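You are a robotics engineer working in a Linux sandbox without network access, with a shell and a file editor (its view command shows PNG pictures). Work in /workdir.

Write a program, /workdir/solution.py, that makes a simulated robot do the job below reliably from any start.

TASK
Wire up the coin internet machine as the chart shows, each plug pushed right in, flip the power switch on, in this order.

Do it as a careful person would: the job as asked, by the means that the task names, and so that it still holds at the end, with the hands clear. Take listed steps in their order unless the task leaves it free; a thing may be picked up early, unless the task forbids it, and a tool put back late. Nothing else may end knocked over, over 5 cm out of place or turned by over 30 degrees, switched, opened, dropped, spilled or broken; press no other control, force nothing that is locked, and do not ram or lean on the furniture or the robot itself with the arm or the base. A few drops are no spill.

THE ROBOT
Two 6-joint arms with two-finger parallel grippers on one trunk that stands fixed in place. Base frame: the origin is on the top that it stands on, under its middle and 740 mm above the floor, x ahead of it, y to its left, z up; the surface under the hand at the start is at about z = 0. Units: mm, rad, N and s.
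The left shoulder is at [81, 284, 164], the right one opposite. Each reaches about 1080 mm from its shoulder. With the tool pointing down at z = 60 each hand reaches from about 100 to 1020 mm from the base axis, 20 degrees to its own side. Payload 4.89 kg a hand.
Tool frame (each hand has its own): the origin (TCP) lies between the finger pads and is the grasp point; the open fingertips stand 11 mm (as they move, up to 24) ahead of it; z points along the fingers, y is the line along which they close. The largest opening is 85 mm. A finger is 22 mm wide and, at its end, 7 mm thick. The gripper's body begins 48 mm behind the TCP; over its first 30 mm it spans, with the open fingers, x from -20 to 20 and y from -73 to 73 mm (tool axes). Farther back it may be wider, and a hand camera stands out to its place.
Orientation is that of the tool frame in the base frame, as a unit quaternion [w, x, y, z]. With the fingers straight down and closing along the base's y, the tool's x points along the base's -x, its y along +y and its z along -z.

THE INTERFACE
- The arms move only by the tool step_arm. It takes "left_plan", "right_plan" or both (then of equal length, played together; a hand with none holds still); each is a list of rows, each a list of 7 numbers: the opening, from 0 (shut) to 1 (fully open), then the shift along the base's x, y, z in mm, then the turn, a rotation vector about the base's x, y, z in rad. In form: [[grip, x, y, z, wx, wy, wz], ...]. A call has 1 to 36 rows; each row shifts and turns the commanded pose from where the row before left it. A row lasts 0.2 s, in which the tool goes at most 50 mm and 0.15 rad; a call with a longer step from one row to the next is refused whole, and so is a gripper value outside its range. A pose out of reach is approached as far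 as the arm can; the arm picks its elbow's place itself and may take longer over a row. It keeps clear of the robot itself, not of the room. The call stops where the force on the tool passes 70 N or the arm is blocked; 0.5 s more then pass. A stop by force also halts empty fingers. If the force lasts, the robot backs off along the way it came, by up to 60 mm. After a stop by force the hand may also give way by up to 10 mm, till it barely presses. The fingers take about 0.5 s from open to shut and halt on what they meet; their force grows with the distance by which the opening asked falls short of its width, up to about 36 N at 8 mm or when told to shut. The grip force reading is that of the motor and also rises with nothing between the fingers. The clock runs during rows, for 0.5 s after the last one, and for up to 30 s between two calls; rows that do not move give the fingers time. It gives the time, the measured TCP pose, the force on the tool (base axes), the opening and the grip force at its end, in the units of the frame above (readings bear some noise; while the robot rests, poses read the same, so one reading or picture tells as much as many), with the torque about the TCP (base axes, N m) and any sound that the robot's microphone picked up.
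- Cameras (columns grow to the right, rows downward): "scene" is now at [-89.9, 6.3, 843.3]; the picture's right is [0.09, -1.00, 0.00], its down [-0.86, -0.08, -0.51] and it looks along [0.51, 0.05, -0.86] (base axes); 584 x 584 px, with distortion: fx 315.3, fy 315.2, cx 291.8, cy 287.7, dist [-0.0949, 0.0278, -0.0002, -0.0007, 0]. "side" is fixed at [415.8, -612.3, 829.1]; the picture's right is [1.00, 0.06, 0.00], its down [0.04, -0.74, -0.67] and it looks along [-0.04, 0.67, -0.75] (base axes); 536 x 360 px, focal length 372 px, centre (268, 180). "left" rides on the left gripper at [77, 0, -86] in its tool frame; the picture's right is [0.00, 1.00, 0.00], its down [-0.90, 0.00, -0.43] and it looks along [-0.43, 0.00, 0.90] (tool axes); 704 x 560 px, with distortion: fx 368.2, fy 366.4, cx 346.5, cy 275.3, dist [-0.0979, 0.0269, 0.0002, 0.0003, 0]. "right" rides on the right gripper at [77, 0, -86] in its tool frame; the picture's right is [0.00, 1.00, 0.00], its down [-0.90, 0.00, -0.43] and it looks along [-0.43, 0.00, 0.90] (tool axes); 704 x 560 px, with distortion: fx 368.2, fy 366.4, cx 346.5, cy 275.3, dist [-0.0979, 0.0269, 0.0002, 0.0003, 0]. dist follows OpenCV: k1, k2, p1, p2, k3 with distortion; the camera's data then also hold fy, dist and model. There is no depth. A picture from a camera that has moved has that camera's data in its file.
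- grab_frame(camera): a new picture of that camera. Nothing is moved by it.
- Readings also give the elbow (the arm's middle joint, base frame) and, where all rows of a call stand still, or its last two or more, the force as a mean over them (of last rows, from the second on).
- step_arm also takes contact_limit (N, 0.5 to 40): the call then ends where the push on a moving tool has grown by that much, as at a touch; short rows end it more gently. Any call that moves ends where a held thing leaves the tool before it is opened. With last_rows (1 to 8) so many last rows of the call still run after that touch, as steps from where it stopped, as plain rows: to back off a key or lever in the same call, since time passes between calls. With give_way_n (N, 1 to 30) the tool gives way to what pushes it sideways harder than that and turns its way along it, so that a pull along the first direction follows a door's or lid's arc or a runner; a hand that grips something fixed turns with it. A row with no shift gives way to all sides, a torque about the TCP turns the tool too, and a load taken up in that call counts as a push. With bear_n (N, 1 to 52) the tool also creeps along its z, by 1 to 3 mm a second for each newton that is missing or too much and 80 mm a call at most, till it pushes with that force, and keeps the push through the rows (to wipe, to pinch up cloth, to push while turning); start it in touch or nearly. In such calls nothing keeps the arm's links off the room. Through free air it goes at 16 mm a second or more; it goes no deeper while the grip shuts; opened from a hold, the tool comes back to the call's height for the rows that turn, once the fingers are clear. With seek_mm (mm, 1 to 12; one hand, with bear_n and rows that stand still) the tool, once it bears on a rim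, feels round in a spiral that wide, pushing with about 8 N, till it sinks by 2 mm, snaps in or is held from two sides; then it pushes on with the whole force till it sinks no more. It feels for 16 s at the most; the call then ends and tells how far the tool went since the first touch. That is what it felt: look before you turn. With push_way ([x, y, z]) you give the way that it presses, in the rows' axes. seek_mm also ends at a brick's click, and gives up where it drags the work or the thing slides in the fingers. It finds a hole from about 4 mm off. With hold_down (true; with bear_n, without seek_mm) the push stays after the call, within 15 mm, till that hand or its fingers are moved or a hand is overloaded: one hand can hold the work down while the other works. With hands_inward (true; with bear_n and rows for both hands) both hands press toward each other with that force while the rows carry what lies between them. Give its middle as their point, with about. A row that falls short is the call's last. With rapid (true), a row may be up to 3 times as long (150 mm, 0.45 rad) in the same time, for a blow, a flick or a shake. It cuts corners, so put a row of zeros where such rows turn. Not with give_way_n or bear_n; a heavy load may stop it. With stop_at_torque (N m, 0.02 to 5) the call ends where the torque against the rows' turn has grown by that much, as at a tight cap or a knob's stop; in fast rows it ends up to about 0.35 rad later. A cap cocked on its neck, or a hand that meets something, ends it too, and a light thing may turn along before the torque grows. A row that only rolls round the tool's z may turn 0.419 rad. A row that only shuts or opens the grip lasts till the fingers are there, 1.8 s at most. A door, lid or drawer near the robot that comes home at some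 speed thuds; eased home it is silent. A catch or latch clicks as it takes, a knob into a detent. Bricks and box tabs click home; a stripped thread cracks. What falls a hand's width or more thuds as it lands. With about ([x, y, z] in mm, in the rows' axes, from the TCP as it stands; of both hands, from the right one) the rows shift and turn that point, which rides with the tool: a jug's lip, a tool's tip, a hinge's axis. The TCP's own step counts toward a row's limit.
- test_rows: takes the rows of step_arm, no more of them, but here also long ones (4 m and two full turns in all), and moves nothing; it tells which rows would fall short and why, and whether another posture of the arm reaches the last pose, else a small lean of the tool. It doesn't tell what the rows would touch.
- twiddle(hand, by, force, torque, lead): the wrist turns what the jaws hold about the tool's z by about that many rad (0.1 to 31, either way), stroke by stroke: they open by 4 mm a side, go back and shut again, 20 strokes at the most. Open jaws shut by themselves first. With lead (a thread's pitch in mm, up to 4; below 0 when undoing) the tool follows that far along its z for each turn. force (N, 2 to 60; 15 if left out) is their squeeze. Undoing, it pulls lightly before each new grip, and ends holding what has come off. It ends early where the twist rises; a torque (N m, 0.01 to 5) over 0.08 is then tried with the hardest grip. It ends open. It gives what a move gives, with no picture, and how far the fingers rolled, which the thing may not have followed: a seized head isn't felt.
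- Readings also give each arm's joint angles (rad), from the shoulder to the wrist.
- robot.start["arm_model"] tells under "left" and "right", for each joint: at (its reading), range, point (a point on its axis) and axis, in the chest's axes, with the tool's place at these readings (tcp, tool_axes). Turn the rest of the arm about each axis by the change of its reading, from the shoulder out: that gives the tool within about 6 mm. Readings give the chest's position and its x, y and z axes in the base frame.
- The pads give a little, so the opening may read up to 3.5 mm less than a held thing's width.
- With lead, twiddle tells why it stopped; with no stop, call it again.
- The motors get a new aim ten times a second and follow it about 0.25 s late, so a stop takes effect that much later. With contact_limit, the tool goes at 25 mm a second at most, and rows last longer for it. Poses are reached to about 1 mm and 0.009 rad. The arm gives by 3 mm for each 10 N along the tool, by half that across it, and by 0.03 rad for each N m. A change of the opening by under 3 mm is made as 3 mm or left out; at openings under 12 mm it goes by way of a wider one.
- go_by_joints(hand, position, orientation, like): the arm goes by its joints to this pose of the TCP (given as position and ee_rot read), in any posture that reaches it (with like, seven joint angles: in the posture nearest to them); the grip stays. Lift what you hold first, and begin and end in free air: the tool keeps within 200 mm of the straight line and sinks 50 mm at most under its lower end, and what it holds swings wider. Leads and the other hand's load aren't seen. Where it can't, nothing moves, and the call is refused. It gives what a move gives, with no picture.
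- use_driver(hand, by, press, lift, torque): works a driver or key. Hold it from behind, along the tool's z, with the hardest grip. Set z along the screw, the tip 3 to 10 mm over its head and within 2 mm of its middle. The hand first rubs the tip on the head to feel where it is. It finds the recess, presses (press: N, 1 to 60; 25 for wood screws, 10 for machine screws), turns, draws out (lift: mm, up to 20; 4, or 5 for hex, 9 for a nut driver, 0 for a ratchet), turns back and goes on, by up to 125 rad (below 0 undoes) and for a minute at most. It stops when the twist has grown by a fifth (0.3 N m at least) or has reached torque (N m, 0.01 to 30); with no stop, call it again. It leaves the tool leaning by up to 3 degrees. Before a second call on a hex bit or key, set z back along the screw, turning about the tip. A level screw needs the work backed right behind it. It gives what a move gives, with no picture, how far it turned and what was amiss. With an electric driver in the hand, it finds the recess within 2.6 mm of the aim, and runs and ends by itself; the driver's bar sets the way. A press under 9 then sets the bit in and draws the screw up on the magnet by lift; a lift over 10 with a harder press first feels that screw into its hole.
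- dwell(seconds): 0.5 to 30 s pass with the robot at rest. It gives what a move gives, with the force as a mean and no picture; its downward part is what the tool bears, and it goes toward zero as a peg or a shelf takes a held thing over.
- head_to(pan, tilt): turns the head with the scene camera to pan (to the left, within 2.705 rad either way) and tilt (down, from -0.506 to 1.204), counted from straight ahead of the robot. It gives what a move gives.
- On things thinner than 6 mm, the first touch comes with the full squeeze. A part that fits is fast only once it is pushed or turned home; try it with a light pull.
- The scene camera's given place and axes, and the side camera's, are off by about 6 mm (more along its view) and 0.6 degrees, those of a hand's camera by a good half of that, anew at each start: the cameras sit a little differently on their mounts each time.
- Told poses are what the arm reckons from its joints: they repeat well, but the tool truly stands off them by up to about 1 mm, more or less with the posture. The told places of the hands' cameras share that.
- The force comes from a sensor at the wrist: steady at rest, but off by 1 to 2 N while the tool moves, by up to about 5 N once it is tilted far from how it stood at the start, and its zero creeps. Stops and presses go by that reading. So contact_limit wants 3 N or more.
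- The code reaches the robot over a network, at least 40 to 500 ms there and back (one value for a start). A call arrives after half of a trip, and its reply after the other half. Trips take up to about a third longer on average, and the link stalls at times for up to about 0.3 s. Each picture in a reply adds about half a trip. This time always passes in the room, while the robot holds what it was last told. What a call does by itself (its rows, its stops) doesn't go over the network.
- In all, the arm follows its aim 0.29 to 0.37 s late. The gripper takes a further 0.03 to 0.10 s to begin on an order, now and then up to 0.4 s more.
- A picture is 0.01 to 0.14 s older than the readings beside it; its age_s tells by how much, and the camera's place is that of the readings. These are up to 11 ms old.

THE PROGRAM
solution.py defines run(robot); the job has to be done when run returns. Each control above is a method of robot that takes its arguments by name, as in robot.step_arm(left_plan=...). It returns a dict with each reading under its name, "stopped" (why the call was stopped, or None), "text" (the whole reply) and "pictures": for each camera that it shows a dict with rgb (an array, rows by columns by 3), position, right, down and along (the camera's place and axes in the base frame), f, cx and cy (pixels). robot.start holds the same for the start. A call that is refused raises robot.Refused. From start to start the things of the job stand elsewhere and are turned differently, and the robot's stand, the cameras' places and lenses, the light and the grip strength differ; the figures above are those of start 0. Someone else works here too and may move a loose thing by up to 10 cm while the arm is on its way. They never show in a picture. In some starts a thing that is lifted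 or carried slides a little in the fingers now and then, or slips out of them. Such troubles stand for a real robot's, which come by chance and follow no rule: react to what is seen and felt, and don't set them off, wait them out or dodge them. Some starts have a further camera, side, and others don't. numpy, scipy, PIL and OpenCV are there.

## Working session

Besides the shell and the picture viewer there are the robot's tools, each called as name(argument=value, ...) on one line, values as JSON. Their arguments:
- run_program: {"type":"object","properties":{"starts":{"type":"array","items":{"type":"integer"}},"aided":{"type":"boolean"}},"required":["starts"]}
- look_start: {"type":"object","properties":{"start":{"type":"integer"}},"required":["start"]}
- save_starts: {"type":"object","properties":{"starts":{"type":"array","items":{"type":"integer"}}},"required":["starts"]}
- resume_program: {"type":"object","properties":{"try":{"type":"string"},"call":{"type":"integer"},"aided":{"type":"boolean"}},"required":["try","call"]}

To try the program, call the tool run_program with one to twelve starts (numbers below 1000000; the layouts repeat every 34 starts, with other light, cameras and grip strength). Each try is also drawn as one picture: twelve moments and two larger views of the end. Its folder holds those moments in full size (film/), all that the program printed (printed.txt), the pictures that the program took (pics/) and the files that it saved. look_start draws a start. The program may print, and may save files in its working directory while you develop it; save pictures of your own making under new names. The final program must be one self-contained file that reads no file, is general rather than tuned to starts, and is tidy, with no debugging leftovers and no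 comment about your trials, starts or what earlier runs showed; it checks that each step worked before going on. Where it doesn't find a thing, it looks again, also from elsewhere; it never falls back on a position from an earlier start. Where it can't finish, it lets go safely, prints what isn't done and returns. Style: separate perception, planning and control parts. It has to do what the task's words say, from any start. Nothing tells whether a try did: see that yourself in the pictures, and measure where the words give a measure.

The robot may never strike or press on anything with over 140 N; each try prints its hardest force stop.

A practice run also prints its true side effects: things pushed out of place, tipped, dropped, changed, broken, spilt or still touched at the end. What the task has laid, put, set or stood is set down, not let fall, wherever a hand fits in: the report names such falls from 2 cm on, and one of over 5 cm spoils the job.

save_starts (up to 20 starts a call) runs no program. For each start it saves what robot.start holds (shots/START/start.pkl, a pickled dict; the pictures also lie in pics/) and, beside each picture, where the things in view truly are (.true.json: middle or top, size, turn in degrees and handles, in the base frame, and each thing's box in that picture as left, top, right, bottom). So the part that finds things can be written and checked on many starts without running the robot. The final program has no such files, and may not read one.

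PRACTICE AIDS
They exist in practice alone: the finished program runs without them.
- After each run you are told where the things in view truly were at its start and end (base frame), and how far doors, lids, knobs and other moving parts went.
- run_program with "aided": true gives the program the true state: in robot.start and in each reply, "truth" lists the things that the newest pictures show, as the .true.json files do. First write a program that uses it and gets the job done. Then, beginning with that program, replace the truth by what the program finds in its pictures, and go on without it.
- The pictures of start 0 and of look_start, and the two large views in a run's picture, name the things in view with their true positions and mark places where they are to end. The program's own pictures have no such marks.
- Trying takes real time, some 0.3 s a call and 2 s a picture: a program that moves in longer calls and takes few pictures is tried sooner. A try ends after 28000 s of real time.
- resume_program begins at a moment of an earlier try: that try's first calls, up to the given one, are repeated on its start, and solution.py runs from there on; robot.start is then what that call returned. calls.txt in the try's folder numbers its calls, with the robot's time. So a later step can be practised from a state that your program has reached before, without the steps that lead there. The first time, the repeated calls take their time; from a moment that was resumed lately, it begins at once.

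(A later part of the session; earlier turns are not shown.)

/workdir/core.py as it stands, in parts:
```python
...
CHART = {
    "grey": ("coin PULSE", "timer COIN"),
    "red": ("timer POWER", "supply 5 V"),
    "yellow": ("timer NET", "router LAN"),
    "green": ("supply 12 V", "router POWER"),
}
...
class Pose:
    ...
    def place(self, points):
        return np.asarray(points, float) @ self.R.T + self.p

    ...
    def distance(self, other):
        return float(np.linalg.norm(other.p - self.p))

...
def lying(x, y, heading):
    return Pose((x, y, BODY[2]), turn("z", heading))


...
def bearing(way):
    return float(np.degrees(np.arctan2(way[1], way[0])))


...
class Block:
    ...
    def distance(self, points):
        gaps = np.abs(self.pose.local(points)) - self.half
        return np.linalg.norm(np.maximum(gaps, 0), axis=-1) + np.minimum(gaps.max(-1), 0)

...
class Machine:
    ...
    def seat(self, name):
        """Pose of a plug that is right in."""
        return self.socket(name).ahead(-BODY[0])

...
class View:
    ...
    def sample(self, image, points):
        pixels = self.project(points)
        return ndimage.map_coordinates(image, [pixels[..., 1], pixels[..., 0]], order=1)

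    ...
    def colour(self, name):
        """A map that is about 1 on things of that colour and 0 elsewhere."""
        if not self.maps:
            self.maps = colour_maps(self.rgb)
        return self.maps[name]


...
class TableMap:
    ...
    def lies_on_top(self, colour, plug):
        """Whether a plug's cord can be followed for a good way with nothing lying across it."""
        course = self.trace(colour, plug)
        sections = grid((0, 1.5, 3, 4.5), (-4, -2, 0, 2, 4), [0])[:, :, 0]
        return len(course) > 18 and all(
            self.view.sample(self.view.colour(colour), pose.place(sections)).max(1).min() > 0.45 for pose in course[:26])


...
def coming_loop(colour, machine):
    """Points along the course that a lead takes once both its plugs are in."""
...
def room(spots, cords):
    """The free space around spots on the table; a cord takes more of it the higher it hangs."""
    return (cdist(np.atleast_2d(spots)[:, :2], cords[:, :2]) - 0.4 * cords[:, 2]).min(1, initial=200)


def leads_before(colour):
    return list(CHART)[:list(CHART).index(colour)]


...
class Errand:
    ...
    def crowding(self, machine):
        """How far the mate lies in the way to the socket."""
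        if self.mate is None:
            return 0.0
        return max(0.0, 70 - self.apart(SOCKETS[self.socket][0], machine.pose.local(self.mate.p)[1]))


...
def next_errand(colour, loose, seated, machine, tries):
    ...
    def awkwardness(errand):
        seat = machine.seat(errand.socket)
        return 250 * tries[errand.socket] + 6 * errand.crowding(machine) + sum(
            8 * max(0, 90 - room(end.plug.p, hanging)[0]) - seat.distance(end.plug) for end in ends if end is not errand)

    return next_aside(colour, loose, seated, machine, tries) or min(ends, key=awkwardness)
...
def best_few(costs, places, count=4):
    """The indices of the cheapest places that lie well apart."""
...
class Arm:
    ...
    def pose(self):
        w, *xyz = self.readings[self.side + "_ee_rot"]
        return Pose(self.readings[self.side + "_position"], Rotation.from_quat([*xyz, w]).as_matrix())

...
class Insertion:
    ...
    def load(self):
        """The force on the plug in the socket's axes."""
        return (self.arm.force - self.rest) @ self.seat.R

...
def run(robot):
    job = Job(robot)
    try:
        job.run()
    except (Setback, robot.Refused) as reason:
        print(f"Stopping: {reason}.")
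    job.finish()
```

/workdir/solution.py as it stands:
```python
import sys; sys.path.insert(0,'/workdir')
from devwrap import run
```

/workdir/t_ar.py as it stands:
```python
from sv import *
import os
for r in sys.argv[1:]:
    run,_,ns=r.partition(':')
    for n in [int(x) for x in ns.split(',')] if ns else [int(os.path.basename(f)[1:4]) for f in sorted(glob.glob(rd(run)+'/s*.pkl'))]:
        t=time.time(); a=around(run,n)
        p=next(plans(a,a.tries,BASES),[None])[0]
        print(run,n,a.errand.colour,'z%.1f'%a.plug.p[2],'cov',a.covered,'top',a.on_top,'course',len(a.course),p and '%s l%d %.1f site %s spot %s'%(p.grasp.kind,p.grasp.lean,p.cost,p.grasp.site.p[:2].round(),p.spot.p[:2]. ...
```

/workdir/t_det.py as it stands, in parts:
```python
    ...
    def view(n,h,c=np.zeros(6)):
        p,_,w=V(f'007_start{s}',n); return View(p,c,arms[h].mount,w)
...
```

run_program(starts=[102,104,106,109,111,112,116,123], aided=true)

```text
start 102: the program ran to its end; ended at 966 s after 558 calls; force stops 0; side effects: none; picture: runs/024_start102/film.png
truly, at the start (base frame, mm): grey lead middle [276.0, 329.0, 3.0]; grey plug middle [389.0, 346.0, 7.0], turned -116.0 degrees; grey plug middle [331.0, 229.0, 7.0], turned -116.0 degrees; red lead middle [204.0, 242.0, 4.0]; red plug middle [287.0, 322.0, 7.0], turned -83.0 degrees; red plug middle [303.0, 183.0, 7.0], turned -83.0 degrees; yellow lead middle [234.0, 67.0, 3.0]; yellow plug middle [373.0, 176.0, 7.0], turned -106.0 degrees; yellow plug middle [307.0, -55.0, 7.0], turned -106.0 degrees; green lead middle [240.0, -209.0, 3.0]; green plug middle [335.0, -111.0, 7.0], turned -88.0 degrees; green plug middle [341.0, -301.0, 7.0], turned -88.0 degrees; power switch middle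 [463.0, -7.0, 100.0], turned to -25.0 degrees (shut -25.0, open 25.0); wiring chart middle [667.0, 67.0, 163.0], turned -89.0 degrees
truly, at the end (base frame, mm): grey lead middle [324.0, 290.0, 22.0]; grey plug middle [416.0, 340.0, 40.0], turned -90.0 degrees; grey plug middle [416.0, 240.0, 40.0], turned -90.0 degrees; red lead middle [324.0, 112.0, 25.0]; red plug middle [414.0, 185.0, 40.0], turned -90.0 degrees; red plug middle [414.0, 40.0, 40.0], turned -90.0 degrees; yellow lead middle [325.0, -33.0, 17.0]; yellow plug middle [415.0, 130.0, 40.0], turned -90.0 degrees; yellow plug middle [415.0, -160.0, 40.0], turned -90.0 degrees; green lead middle [331.0, -142.0, 22.0]; green plug middle [414.0, -15.0, 40.0], turned -90.0 degrees; green plug middle [414.0, -270.0, 40.0], turned -90.0 degrees; power switch middle [463.0, -24.0, 100.0], turned to 24.9 degrees (shut -25.0, open 25.0)
truly, parts that move: power switch turns from -25 (shut) to 25 (open) degrees: -25 at the start, -25 to 24.9 on the way, 24.9 at the end
t=966 real=889 DROP | the plug has left the fingers. | DROP | the plug has left the fingers. | DROP | the plug has left the fingers. | aside-shift-yell | DROP | DROP | the plug has left the fingers. | shift-red | DROP | the plug has left the fingers. | The machine is wired up and switched on.

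start 104: the program ran to its end; ended at 1011 s after 645 calls; force stops 0; side effects: none; picture: runs/024_start104/film.png
truly, at the start (base frame, mm): grey lead middle [254.0, 438.0, 3.0]; grey plug middle [368.0, 440.0, 7.0], turned -124.0 degrees; grey plug middle [295.0, 332.0, 7.0], turned -124.0 degrees; red lead middle [289.0, 259.0, 6.0]; red plug middle [390.0, 335.0, 7.0], turned -98.0 degrees; red plug middle [370.0, 197.0, 7.0], turned -98.0 degrees; yellow lead middle [260.0, -36.0, 3.0]; yellow plug middle [364.0, 84.0, 7.0], turned -90.0 degrees; yellow plug middle [363.0, -156.0, 7.0], turned -90.0 degrees; green lead middle [178.0, -231.0, 3.0]; green plug middle [313.0, -212.0, 7.0], turned -126.0 degrees; green plug middle [201.0, -366.0, 7.0], turned -126.0 degrees; power switch middle [463.0, -57.0, 100.0], turned to -25.0 degrees (shut -25.0, open 25.0); wiring chart middle [676.0, 4.0, 163.0], turned -90.0 degrees
truly, at the end (base frame, mm): grey lead middle [324.0, 240.0, 24.0]; grey plug middle [416.0, 290.0, 40.0], turned -90.0 degrees; grey plug middle [416.0, 190.0, 40.0], turned -90.0 degrees; red lead middle [326.0, 44.0, 27.0]; red plug middle [414.0, 135.0, 40.0], turned -90.0 degrees; red plug middle [414.0, -10.0, 40.0], turned -90.0 degrees; yellow lead middle [326.0, -65.0, 16.0]; yellow plug middle [415.0, 80.0, 40.0], turned -90.0 degrees; yellow plug middle [415.0, -210.0, 40.0], turned -90.0 degrees; green lead middle [329.0, -193.0, 24.0]; green plug middle [414.0, -65.0, 40.0], turned -90.0 degrees; green plug middle [414.0, -320.0, 40.0], turned -90.0 degrees; power switch middle [463.0, -73.0, 100.0], turned to 24.9 degrees (shut -25.0, open 25.0)
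truly, parts that move: power switch turns from -25 (shut) to 25 (open) degrees: -25 at the start, -25 to 24.9 on the way, 24.9 at the end
t=1011 real=959 aside-shift-red | aside-shift-red | shift-grey | DROP | the plug has left the fingers. | DROP | the plug has left the fingers. | shift-grey | DROP | the plug has left the fingers. | DROP | the plug has left the fingers. | DROP | the plug has left the fingers. | shift-grey | DROP | drag-gree | The machine is wired up and switched on.

start 106: the program ran to its end; ended at 867 s after 640 calls; force stops 0; side effects: none; picture: runs/024_start106/film.png
truly, at the start (base frame, mm): grey lead middle [270.0, 299.0, 3.0]; grey plug middle [381.0, 323.0, 7.0], turned -112.0 degrees; grey plug middle [332.0, 203.0, 7.0], turned -112.0 degrees; red lead middle [196.0, 33.0, 4.0]; red plug middle [269.0, 123.0, 7.0], turned -76.0 degrees; red plug middle [303.0, -13.0, 7.0], turned -77.0 degrees; yellow lead middle [267.0, 29.0, 3.0]; yellow plug middle [375.0, 145.0, 7.0], turned -92.0 degrees; yellow plug middle [367.0, -95.0, 7.0], turned -92.0 degrees; green lead middle [318.0, -365.0, 3.0]; green plug middle [350.0, -232.0, 7.0], turned -58.0 degrees; green plug middle [452.0, -393.0, 7.0], turned -58.0 degrees; power switch middle [463.0, -57.0, 100.0], turned to -25.0 degrees (shut -25.0, open 25.0); wiring chart middle [671.0, 32.0, 163.0], turned -88.0 degrees
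truly, at the end (base frame, mm): grey lead middle [324.0, 240.0, 23.0]; grey plug middle [416.0, 290.0, 40.0], turned -90.0 degrees; grey plug middle [416.0, 190.0, 40.0], turned -90.0 degrees; red lead middle [324.0, 62.0, 25.0]; red plug middle [414.0, 135.0, 40.0], turned -90.0 degrees; red plug middle [414.0, -10.0, 40.0], turned -90.0 degrees; yellow lead middle [326.0, -63.0, 16.0]; yellow plug middle [415.0, 80.0, 40.0], turned -89.0 degrees; yellow plug middle [415.0, -210.0, 40.0], turned -90.0 degrees; green lead middle [331.0, -193.0, 20.0]; green plug middle [413.0, -65.0, 39.0], turned -90.0 degrees; green plug middle [414.0, -320.0, 40.0], turned -90.0 degrees; power switch middle [463.0, -74.0, 100.0], turned to 24.9 degrees (shut -25.0, open 25.0)
truly, parts that move: power switch turns from -25 (shut) to 25 (open) degrees: -25 at the start, -25 to 24.9 on the way, 24.9 at the end
t=867 real=887 DROP | the plug has left the fingers. | DROP | the plug has left the fingers. | shift-grey | DROP | the plug has left the fingers. | drag-grey | DROP | the plug has left the fingers. | aside-drag-yell | DROP | the plug has left the fingers. | aside-shift-gree | DROP | the plug has left the fingers. | drag-gree | The machine is wired up and switched on.

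start 109: the program ran to its end; ended at 983 s after 594 calls; force stops 0; side effects: none; picture: runs/024_start109/film.png
truly, at the start (base frame, mm): grey lead middle [137.0, 216.0, 3.0]; grey plug middle [201.0, 311.0, 7.0], turned -69.0 degrees; grey plug middle [247.0, 189.0, 7.0], turned -69.0 degrees; red lead middle [167.0, 52.0, 3.0]; red plug middle [258.0, 123.0, 7.0], turned -89.0 degrees; red plug middle [260.0, -17.0, 7.0], turned -89.0 degrees; yellow lead middle [245.0, 61.0, 3.0]; yellow plug middle [351.0, 179.0, 7.0], turned -91.0 degrees; yellow plug middle [347.0, -61.0, 7.0], turned -91.0 degrees; green lead middle [175.0, -208.0, 3.0]; green plug middle [281.0, -122.0, 7.0], turned -95.0 degrees; green plug middle [263.0, -311.0, 7.0], turned -95.0 degrees; power switch middle [463.0, -57.0, 100.0], turned to -25.0 degrees (shut -25.0, open 25.0); wiring chart middle [667.0, 20.0, 163.0], turned -90.0 degrees
truly, at the end (base frame, mm): grey lead middle [324.0, 240.0, 24.0]; grey plug middle [416.0, 290.0, 40.0], turned -90.0 degrees; grey plug middle [416.0, 190.0, 40.0], turned -90.0 degrees; red lead middle [324.0, 62.0, 25.0]; red plug middle [414.0, 135.0, 40.0], turned -90.0 degrees; red plug middle [414.0, -10.0, 40.0], turned -90.0 degrees; yellow lead middle [326.0, -66.0, 16.0]; yellow plug middle [415.0, 80.0, 40.0], turned -90.0 degrees; yellow plug middle [415.0, -210.0, 40.0], turned -90.0 degrees; green lead middle [330.0, -193.0, 24.0]; green plug middle [414.0, -65.0, 40.0], turned -89.0 degrees; green plug middle [414.0, -320.0, 40.0], turned -90.0 degrees; power switch middle [463.0, -73.0, 100.0], turned to 24.9 degrees (shut -25.0, open 25.0)
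truly, parts that move: power switch turns from -25 (shut) to 25 (open) degrees: -25 at the start, -25 to 24.9 on the way, 24.9 at the end
t=983 real=927 aside-shift-yell | DROP | drag-grey | DROP | the plug has left the fingers. | DROP | the plug has left the fingers. | DROP | the plug has left the fingers. | shift-red | DROP | DROP | the plug has left the fingers. | drag-gree | shift-gree | The machine is wired up and switched on.

start 111: the program ran to its end; ended at 1023 s after 666 calls; force stops 0; side effects: none; picture: runs/024_start111/film.png
truly, at the start (base frame, mm): grey lead middle [263.0, 219.0, 3.0]; grey plug middle [316.0, 305.0, 7.0], turned -59.0 degrees; grey plug middle [383.0, 194.0, 7.0], turned -59.0 degrees; red lead middle [133.0, 134.0, 3.0]; red plug middle [243.0, 168.0, 7.0], turned -110.0 degrees; red plug middle [195.0, 37.0, 7.0], turned -110.0 degrees; yellow lead middle [219.0, -115.0, 3.0]; yellow plug middle [326.0, 2.0, 7.0], turned -92.0 degrees; yellow plug middle [319.0, -238.0, 7.0], turned -92.0 degrees; green lead middle [273.0, -419.0, 3.0]; green plug middle [310.0, -288.0, 7.0], turned -60.0 degrees; green plug middle [406.0, -452.0, 7.0], turned -60.0 degrees; power switch middle [413.0, -107.0, 100.0], turned to -25.0 degrees (shut -25.0, open 25.0); wiring chart middle [617.0, -30.0, 163.0], turned -90.0 degrees
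truly, at the end (base frame, mm): grey lead middle [278.0, 209.0, 23.0]; grey plug middle [366.0, 240.0, 40.0], turned -90.0 degrees; grey plug middle [366.0, 140.0, 40.0], turned -90.0 degrees; red lead middle [274.0, 13.0, 24.0]; red plug middle [364.0, 85.0, 40.0], turned -90.0 degrees; red plug middle [364.0, -60.0, 40.0], turned -90.0 degrees; yellow lead middle [276.0, -115.0, 15.0]; yellow plug middle [365.0, 30.0, 40.0], turned -89.0 degrees; yellow plug middle [365.0, -260.0, 40.0], turned -91.0 degrees; green lead middle [280.0, -242.0, 24.0]; green plug middle [363.0, -115.0, 40.0], turned -90.0 degrees; green plug middle [364.0, -370.0, 40.0], turned -90.0 degrees; power switch middle [413.0, -123.0, 100.0], turned to 24.9 degrees (shut -25.0, open 25.0)
truly, parts that move: power switch turns from -25 (shut) to 25 (open) degrees: -25 at the start, -25 to 24.9 on the way, 24.9 at the end
t=1023 real=970 drag-grey | DROP | the plug has left the fingers. | drag-grey | DROP | the plug has left the fingers. | DROP | the plug has left the fingers. | shift-red | aside-shift-gree | DROP | the plug has left the fingers. | DROP | the plug has left the fingers. | drag-yell | DROP | the plug has left the fingers. | drag-gree | The machine is wired up and switched on.

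start 112: the program ran to its end; ended at 1055 s after 640 calls; force stops 0; side effects: none; picture: runs/024_start112/film.png
truly, at the start (base frame, mm): grey lead middle [150.0, 206.0, 3.0]; grey plug middle [205.0, 305.0, 7.0], turned -64.0 degrees; grey plug middle [263.0, 189.0, 7.0], turned -64.0 degrees; red lead middle [271.0, 211.0, 3.0]; red plug middle [357.0, 288.0, 7.0], turned -85.0 degrees; red plug middle [368.0, 148.0, 7.0], turned -85.0 degrees; yellow lead middle [242.0, -42.0, 3.0]; yellow plug middle [340.0, 83.0, 7.0], turned -87.0 degrees; yellow plug middle [352.0, -157.0, 7.0], turned -87.0 degrees; green lead middle [293.0, -401.0, 3.0]; green plug middle [366.0, -287.0, 7.0], turned -77.0 degrees; green plug middle [409.0, -472.0, 7.0], turned -77.0 degrees; power switch middle [463.0, -57.0, 100.0], turned to -25.0 degrees (shut -25.0, open 25.0); wiring chart middle [667.0, 20.0, 163.0], turned -90.0 degrees
truly, at the end (base frame, mm): grey lead middle [324.0, 241.0, 23.0]; grey plug middle [416.0, 290.0, 40.0], turned -90.0 degrees; grey plug middle [416.0, 190.0, 40.0], turned -90.0 degrees; red lead middle [324.0, 63.0, 26.0]; red plug middle [414.0, 135.0, 40.0], turned -90.0 degrees; red plug middle [414.0, -10.0, 41.0], turned -90.0 degrees; yellow lead middle [326.0, -65.0, 16.0]; yellow plug middle [415.0, 80.0, 40.0], turned -90.0 degrees; yellow plug middle [415.0, -210.0, 40.0], turned -90.0 degrees; green lead middle [330.0, -193.0, 25.0]; green plug middle [413.0, -65.0, 40.0], turned -89.0 degrees; green plug middle [414.0, -320.0, 40.0], turned -90.0 degrees; power switch middle [463.0, -73.0, 100.0], turned to 24.9 degrees (shut -25.0, open 25.0)
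truly, parts that move: power switch turns from -25 (shut) to 25 (open) degrees: -25 at the start, -25 to 24.9 on the way, 24.9 at the end
t=1055 real=1000 aside-shift-red | aside-shift-red | DROP | the plug has left the fingers. | blocked | the grey plug does not go into timer COIN. | shift-grey | DROP | the plug has left the fingers. | drag-grey | DROP | the plug has left the fingers. | DROP | the plug has left the fingers. | DROP | the plug has left the fingers. | The machine is wired up and switched on.

start 116: the program ran to its end; ended at 988 s after 640 calls; force stops 0; side effects: none; picture: runs/024_start116/film.png
truly, at the start (base frame, mm): grey lead middle [203.0, 297.0, 4.0]; grey plug middle [309.0, 336.0, 7.0], turned -105.0 degrees; grey plug middle [276.0, 210.0, 7.0], turned -105.0 degrees; red lead middle [211.0, 206.0, 3.0]; red plug middle [304.0, 274.0, 7.0], turned -91.0 degrees; red plug middle [302.0, 134.0, 7.0], turned -91.0 degrees; yellow lead middle [209.0, -55.0, 3.0]; yellow plug middle [297.0, 77.0, 7.0], turned -83.0 degrees; yellow plug middle [328.0, -161.0, 7.0], turned -83.0 degrees; green lead middle [131.0, -196.0, 4.0]; green plug middle [262.0, -150.0, 7.0], turned -114.0 degrees; green plug middle [179.0, -322.0, 7.0], turned -114.0 degrees; power switch middle [463.0, -57.0, 100.0], turned to -25.0 degrees (shut -25.0, open 25.0); wiring chart middle [665.0, 78.0, 163.0], turned -90.0 degrees
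truly, at the end (base frame, mm): grey lead middle [324.0, 240.0, 23.0]; grey plug middle [416.0, 290.0, 40.0], turned -90.0 degrees; grey plug middle [416.0, 190.0, 40.0], turned -90.0 degrees; red lead middle [325.0, 63.0, 19.0]; red plug middle [414.0, 135.0, 40.0], turned -89.0 degrees; red plug middle [414.0, -10.0, 40.0], turned -90.0 degrees; yellow lead middle [324.0, -66.0, 19.0]; yellow plug middle [415.0, 80.0, 40.0], turned -90.0 degrees; yellow plug middle [415.0, -210.0, 40.0], turned -90.0 degrees; green lead middle [329.0, -192.0, 25.0]; green plug middle [414.0, -65.0, 40.0], turned -90.0 degrees; green plug middle [414.0, -320.0, 40.0], turned -90.0 degrees; power switch middle [463.0, -74.0, 100.0], turned to 24.9 degrees (shut -25.0, open 25.0)
truly, parts that move: power switch turns from -25 (shut) to 25 (open) degrees: -25 at the start, -25 to 24.9 on the way, 24.9 at the end
t=988 real=986 DROP | the plug has left the fingers. | DROP | the plug has left the fingers. | shift-grey | DROP | the plug has left the fingers. | shift-grey | DROP | DROP | the plug has left the fingers. | drag-red | DROP | the plug has left the fingers. | drag-yell | shift-gree | drag-gree | The machine is wired up and switched on.

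start 123: the program ran to its end; ended at 750 s after 551 calls; force stops 0; side effects: none; picture: runs/024_start123/film.png
truly, at the start (base frame, mm): grey lead middle [235.0, 206.0, 3.0]; grey plug middle [308.0, 294.0, 7.0], turned -75.0 degrees; grey plug middle [341.0, 168.0, 7.0], turned -75.0 degrees; red lead middle [211.0, 188.0, 4.0]; red plug middle [313.0, 236.0, 7.0], turned -104.0 degrees; red plug middle [287.0, 98.0, 7.0], turned -101.0 degrees; yellow lead middle [220.0, -19.0, 3.0]; yellow plug middle [359.0, 76.0, 7.0], turned -107.0 degrees; yellow plug middle [289.0, -154.0, 7.0], turned -107.0 degrees; green lead middle [237.0, -421.0, 3.0]; green plug middle [253.0, -285.0, 7.0], turned -51.0 degrees; green plug middle [373.0, -433.0, 7.0], turned -51.0 degrees; power switch middle [463.0, -57.0, 100.0], turned to -25.0 degrees (shut -25.0, open 25.0); wiring chart middle [665.0, 18.0, 163.0], turned -89.0 degrees
truly, at the end (base frame, mm): grey lead middle [324.0, 240.0, 23.0]; grey plug middle [416.0, 290.0, 40.0], turned -90.0 degrees; grey plug middle [416.0, 190.0, 40.0], turned -90.0 degrees; red lead middle [323.0, 62.0, 27.0]; red plug middle [414.0, 135.0, 40.0], turned -90.0 degrees; red plug middle [414.0, -10.0, 41.0], turned -90.0 degrees; yellow lead middle [324.0, -73.0, 16.0]; yellow plug middle [415.0, 80.0, 40.0], turned -90.0 degrees; yellow plug middle [415.0, -210.0, 40.0], turned -91.0 degrees; green lead middle [329.0, -192.0, 25.0]; green plug middle [414.0, -65.0, 40.0], turned -90.0 degrees; green plug middle [414.0, -320.0, 40.0], turned -90.0 degrees; power switch middle [463.0, -73.0, 100.0], turned to 24.9 degrees (shut -25.0, open 25.0)
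truly, parts that move: power switch turns from -25 (shut) to 25 (open) degrees: -25 at the start, -25 to 24.9 on the way, 24.9 at the end
t=750 real=770 aside-shift-red | DROP | the plug has left the fingers. | aside-shift-red | DROP | the lead is held back. | DROP | the plug has left the fingers. | DROP | the plug has left the fingers. | DROP | the plug has left the fingers. | shift-gree | DROP | the plug has left the fingers. | The machine is wired up and switched on.
```

```bash
cd /workdir; rm -f fault.json; grep -h "took w" runs/024*/log.txt | awk '{printf "%d\n",$5+0.5}' | sort -n | uniq -c; grep -h "around" runs/024*/log.txt | grep -v "z\[0.0, 1[45].0\]" | cut -c15-170; n=$(grep -n "does not go into" runs/024_start112/log.txt | head -1 | cut -d: -f1); sed -n "$((n-24)),$((n+8))p" runs/024_start112/log.txt | cut -c1-170
```

```text
      4 2
     10 3
    128 16
around v89 green supply 12 V z 7.0 pitch 0  course 28 TRUE d[1.3 1.3 1. ] h0 tilt87 z[0.0, 16.0]
around v23 grey timer COIN z 7.0 pitch 0  course 31 TRUE d[ 0.5 -0.1  2. ] h0 tilt83 z[-2.0, 20.0]
around v32 grey timer COIN z 7.0 pitch 0  course 31 TRUE d[-0.1  0.2  1. ] h1 tilt88 z[-1.0, 16.0]
around v36 grey timer COIN z 7.0 pitch 0  course 31 TRUE d[-0.6  0.4  1. ] h1 tilt87 z[-1.0, 16.0]
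 201.2 c119 view 27 left [380.4 189.9  64.1] w 15.8 tool-told [-0.   0.4 -0.5]
 201.2 c119   held fit grey d [3.1 0.1 0. ] q0.74 TRUE d[-4.3 -0.6  3.5] h0 tilt84 z[33.0, 52.0]
 201.2 c119   hole [ 0.   0.  -0.2]
 204.8 c121     push  4.0 short 13.2 depth 0.8 yz [-0.6  0. ] F [0.8 0.1 0.6] 
 206.4 c122     push  2.0 short 11.1 depth 2.9 yz [ 0.2 -0.1] F [0.7 0.2 1.2] 
 208.1 c123     push  2.0 short 9.6 depth 4.4 yz [-0.2  0.4] F [-1.5 -1.4  1.8] 
 209.7 c124     push  2.0 short 8.9 depth 5.1 yz [-0.6  0.3] F [-4.5  0.1  1.2] 
 211.4 c125     push  2.0 short 7.9 depth 6.1 yz [-0.4  0.3] F [-7.7  0.1  2.4] 
 212.9 c126     push  2.0 short 6.6 depth 7.4 yz [-0.2  0.2] F [-9.3 -2.1  1.7] 
 214.5 c127     push  2.0 short 6.6 depth 7.4 yz [-0.2  0.3] F [-16.4  -2.2   0.6] 
 216.2 c128     push  2.0 short 6.6 depth 7.4 yz [-0.2  0.3] F [-22.4  -1.5   2. ] 
 217.8 c129     push  2.0 short 6.5 depth 7.5 yz [-0.3  0.3] F [-28.3  -1.    3.5] 
 219.4 c130     push  2.0 short 6.4 depth 7.6 yz [-0.3  0.2] F [-34.   -0.4   5.1] 
 221.0 c131     push  2.0 short 6.2 depth 7.8 yz [-0.5 -0.1] F [-37.    0.9   3.8] 
 222.6 c132     push  2.0 short 4.6 depth 9.4 yz [-0.5 -0.2] F [-39.2   1.    3.7] 
 224.2 c133     push  2.0 short 2.5 depth 11.5 yz [-0.6 -0.3] F [-39.9  -1.1   1.9] 
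 225.7 c134     push  2.0 short 0.7 depth 13.3 yz [-0.4 -0.4] F [-39.6   1.8   2.5] 
 227.3 c135     push  2.0 short -0.8 depth 14.8 yz [-0.4 -0.7] F [-40.1  -1.3   0. ] 
 228.9 c136     push  2.0 short -2.6 depth 16.6 yz [-0.5 -0.6] F [-40.2  -1.6   1.2] 
 230.5 c137     push  2.0 short -4.3 depth 18.3 yz [-0.6 -0.7] F [-39.3   1.5   0.7] 
 232.1 c138     push -10.0 short -4.5 depth 18.5 yz [-0.6 -1. ] F [-10.4   0.6  -6.7] 
 233.7 c139     push -2.7 short -4.4 depth 18.4 yz [-0.4 -1.1] F [-0.1 -1.7 -9.2] 
 233.7 c139   pushed False snap False
 244.1 c143     grip 23.0 w 22.8 F [0.1 0.9 0.2]
 247.8 c144 PRINT Trying again: the grey plug does not go into timer COIN.
 250.4 c147 view 28 left [447.1 161.7 265.4] w 28.1 tool-told [ 0.1 -0.3  0.1]
 250.4 c147   loose grey [353. 186.] 19 ; grey [208. 306.] 55 ; red [358. 132.] -51 ; red [275.  30.] -47 ; yell [337.  83.] 3 ; yell [ 350. -156.] 2
 254.3 c150 view 29 left [377.3 300.7 264.7] w 28.1 tool-told [-0.4  0.2  0.2]
 257.6 c153 view 30 left [377.5  21.8 266.1] w 28.1 tool-told [-0.2  0.1  0.1]
 257.6 c153   around v28 grey timer COIN z 7.0 pitch 0  course 31 TRUE d[-0.6  0.   0. ] h-1 tilt88 z[0.0, 15.0]
 257.6 c154 GRASP v28 grey [353. 186.] 19 -> timer COIN  left plug to free spot l0 s0 g1.8 o28  cost 5.5 h19  spot [372. 194.] 0
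 261.3 c156 view 31 left [352.6 185.6  94.8] w 28.1 tool-told [-0.  -0.3  0. ]
 268.9 c159     grip 19.5 w 20.1 F [0.6 0.4 0.4]
```

```bash
cd /workdir; ls runs/024_start112/film runs/024_start112/pics | head -24; python -m pyflakes core.py 2>&1 | head; awk 'length>120{print FILENAME": "FNR": "length}' core.py | wc -l;  awk 'length>124{print FNR": "length}' core.py; python - <<'E'
import ast,re
src=open('/workdir/core.py').read(); t=ast.parse(src)
names=set()
for n in ast.walk(t):
    if isinstance(n,(ast.FunctionDef,ast.ClassDef)): names.add(n.name)
    if isinstance(n,ast.Name) and isinstance(n.ctx,ast.Store): names.add(n.id)
    if isinstance(n,ast.Attribute) and isinstance(n.ctx,ast.Store): names.add(n.attr)
    if isinstance(n,ast.alias): names.add((n.asname or n.name).split('.')[0])
    if isinstance(n,ast.arg): names.add(n.arg)
print([n for n in sorted(names) if len(re.findall(r'\b'+n+r'\b',src))<2])
for f in ast.walk(t):
    if isinstance(f,ast.FunctionDef):
        loads={n.id for n in ast.walk(f) if isinstance(n,ast.Name) and isinstance(n.ctx,ast.Load)}
        st={n.id for n in ast.walk(f) if isinstance(n,ast.Name) and isinstance(n.ctx,ast.Store)}|{a.arg for a in f.args.args}
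        u=st-loads-{'_','self'}
        if u: print(f.name,u)
E
```

```text
runs/024_start112/film:
00_0s.png
01_39s.png
02_81s.png
03_121s.png
04_171s.png
05_238s.png
06_370s.png
07_510s.png
08_663s.png
09_781s.png
10_914s.png
11_1055s.png

runs/024_start112/pics:
000_left.json
000_left.png
000_right.json
000_right.png
000_scene.json
000_scene.png
000_side.json
000_side.png
004_left.json
python3.13: No module named pyflakes
6
['__matmul__']
```

```bash
cd /workdir; awk 'length>120{print FNR": "$0}' core.py; python - <<'E'
import cv2,numpy as np,json,glob
ims=[]
for r in ['024_start102','024_start104','024_start106','024_start111','024_start116','024_start123','023_start71','023_start101','023_start94']:
    j=json.load(open(f'runs/{r}/pics/000_scene.json')); im=cv2.imread(f'runs/{r}/pics/000_scene.png')
    import pickle
    tr=pickle.load(open(f'runs/{r}/v001.pkl','rb'))['truth']
    ch=[x for x in json.load(open(f'runs/{r}/pics/000_scene.true.json')) if 'chart' in x['name']] if glob.glob(f'runs/{r}/pics/000_scene.true.json') else [x for x in tr if 'chart' in x['name']]
    c=np.array(ch[0]['centre'],float) if ch else np.array([660,20,163.])
    R=np.array([j['right'],j['down'],j['along']]); l=R@(c-np.array(j['position'])); u,v=l[:2]/l[2]*j['f']+(j['cx'],j['cy'])
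    crop=cv2.getRectSubPix(im,(150,100),(float(u),float(v)))
    crop=cv2.resize(crop,None,fx=3.2,fy=3.2,interpolation=cv2.INTER_LANCZOS4); cv2.putText(crop,r[4:],(4,16),0,.55,(255,0,255),2); ims.append(crop)
cv2.imwrite('tmp/a.png',np.vstack([np.hstack(ims[i:i+3]) for i in (0,3,6)]))
E
```

```text
628:             self.view.sample(self.view.colour(colour), pose.place(sections)).max(1).min() > 0.45 for pose in course[:26])
772:     """A plug, its socket and the lead's other plug. One that lies where an earlier lead will hang is only moved aside."""
828:             8 * max(0, 90 - room(end.plug.p, hanging)[0]) - seat.distance(end.plug) for end in ends if end is not errand)
905:         self.coming = np.vstack([np.zeros((0, 3)), *(coming_loop(lead, self.machine) for lead in leads_before(errand.colour)
1032:     return [(lying(*ends[k, :2], site.heading + headings[k] - bearing(-chord)), costs[k]) for k in best_few(costs, ends)]
1044:         for lean, slide, flipped in itertools.product((0, -15, 15, -30, 30, -42, 42), (0, -8, 8, -15, 15), (False, True)):
```

View /workdir/tmp/a.png

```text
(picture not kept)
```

```bash
cd /workdir; python - <<'E'
s=open('core.py').read()
def sub(a,b):
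    global s
    assert s.count(a)==1,(s.count(a),a)
    s=s.replace(a,b)
sub('''        return len(course) > 18 and all(
            self.view.sample(self.view.colour(colour), pose.place(sections)).max(1).min() > 0.45 for pose in course[:26])
''','''        shades = (self.view.sample(self.view.colour(colour), pose.place(sections)) for pose in course[:26])
        return len(course) > 18 and all(shade.max(1).min() > 0.45 for shade in shades)
''')
sub('''    """A plug, its socket and the lead's other plug. One that lies where an earlier lead will hang is only moved aside."""
''','''    """A plug, its socket and the lead's other plug; one in the way of an earlier lead is only moved aside."""
''')
sub('''        seat = machine.seat(errand.socket)
        return 250 * tries[errand.socket] + 6 * errand.crowding(machine) + sum(
            8 * max(0, 90 - room(end.plug.p, hanging)[0]) - seat.distance(end.plug) for end in ends if end is not errand)
''','''        seat, rest = machine.seat(errand.socket), [end.plug for end in ends if end is not errand]
        return 250 * tries[errand.socket] + 6 * errand.crowding(machine) + sum(
            8 * max(0, 90 - room(plug.p, hanging)[0]) - seat.distance(plug) for plug in rest)
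''')
sub('''        self.coming = np.vstack([np.zeros((0, 3)), *(coming_loop(lead, self.machine) for lead in leads_before(errand.colour)
                                                     if not set(CHART[lead]) <= set(seated))])
''','''        unwired = [lead for lead in leads_before(errand.colour) if not set(CHART[lead]) <= set(seated)]
        self.coming = np.vstack([np.zeros((0, 3)), *(coming_loop(lead, self.machine) for lead in unwired)])
''')
sub('''    return [(lying(*ends[k, :2], site.heading + headings[k] - bearing(-chord)), costs[k]) for k in best_few(costs, ends)]
''','''    swings = headings - bearing(-chord)
    return [(lying(*ends[k, :2], site.heading + swings[k]), costs[k]) for k in best_few(costs, ends)]
''')
sub('''        for lean, slide, flipped in itertools.product((0, -15, 15, -30, 30, -42, 42), (0, -8, 8, -15, 15), (False, True)):
''','''        for lean, slide, flipped in itertools.product((0, -15, 15, -30, 30, -42, 42), (0, -8, 8, -15, 15),
                                                      (False, True)):
''')
sub('''    except (Setback, robot.Refused) as reason:
        print(f"Stopping: {reason}.")
''','''    except Exception as reason:  # whatever stops the job, the hands still let go
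        print(f"Stopping: {reason}.")
''')
open('core.py','w').write(s)
E
awk 'length>120' core.py | wc -l; python t_ar.py 017_start26:36 023_start76:14,27 022_start7:51; cp core.py core_v7.py; cp core.py solution.py; grep -n "open(\|truth\|pickle\|sys\.\|os\." solution.py; grep -n "#" solution.py | grep -v "=====\|-----"; ls fault.json
```

```text
0
017_start26 36 grey z7.0 cov False top False course 31 plug to socket l5 2.8 site [320. 295.] spot [321. 318.] 1.6s
023_start76 14 red z7.0 cov False top True course 31 plug to free spot l0 6.6 site [316. 258.] spot [340. 138.] 1.2s
023_start76 27 grey z7.0 cov False top False course 29 plug to socket l10 1.6 site [345. 405.] spot [372. 293.] 1.4s
022_start7 51 green z7.0 cov True top True course 31 cord to free spot l0 12.3 site [ 280. -108.] spot [ 211. -114.] 1.4s
21:# The job and the shapes of its things
77:# Geometry
216:# Perception
647:# Planning
1085:# Control
1627:    except Exception as reason:  # whatever stops the job, the hands still let go
ls: cannot access 'fault.json': No such file or directory
```

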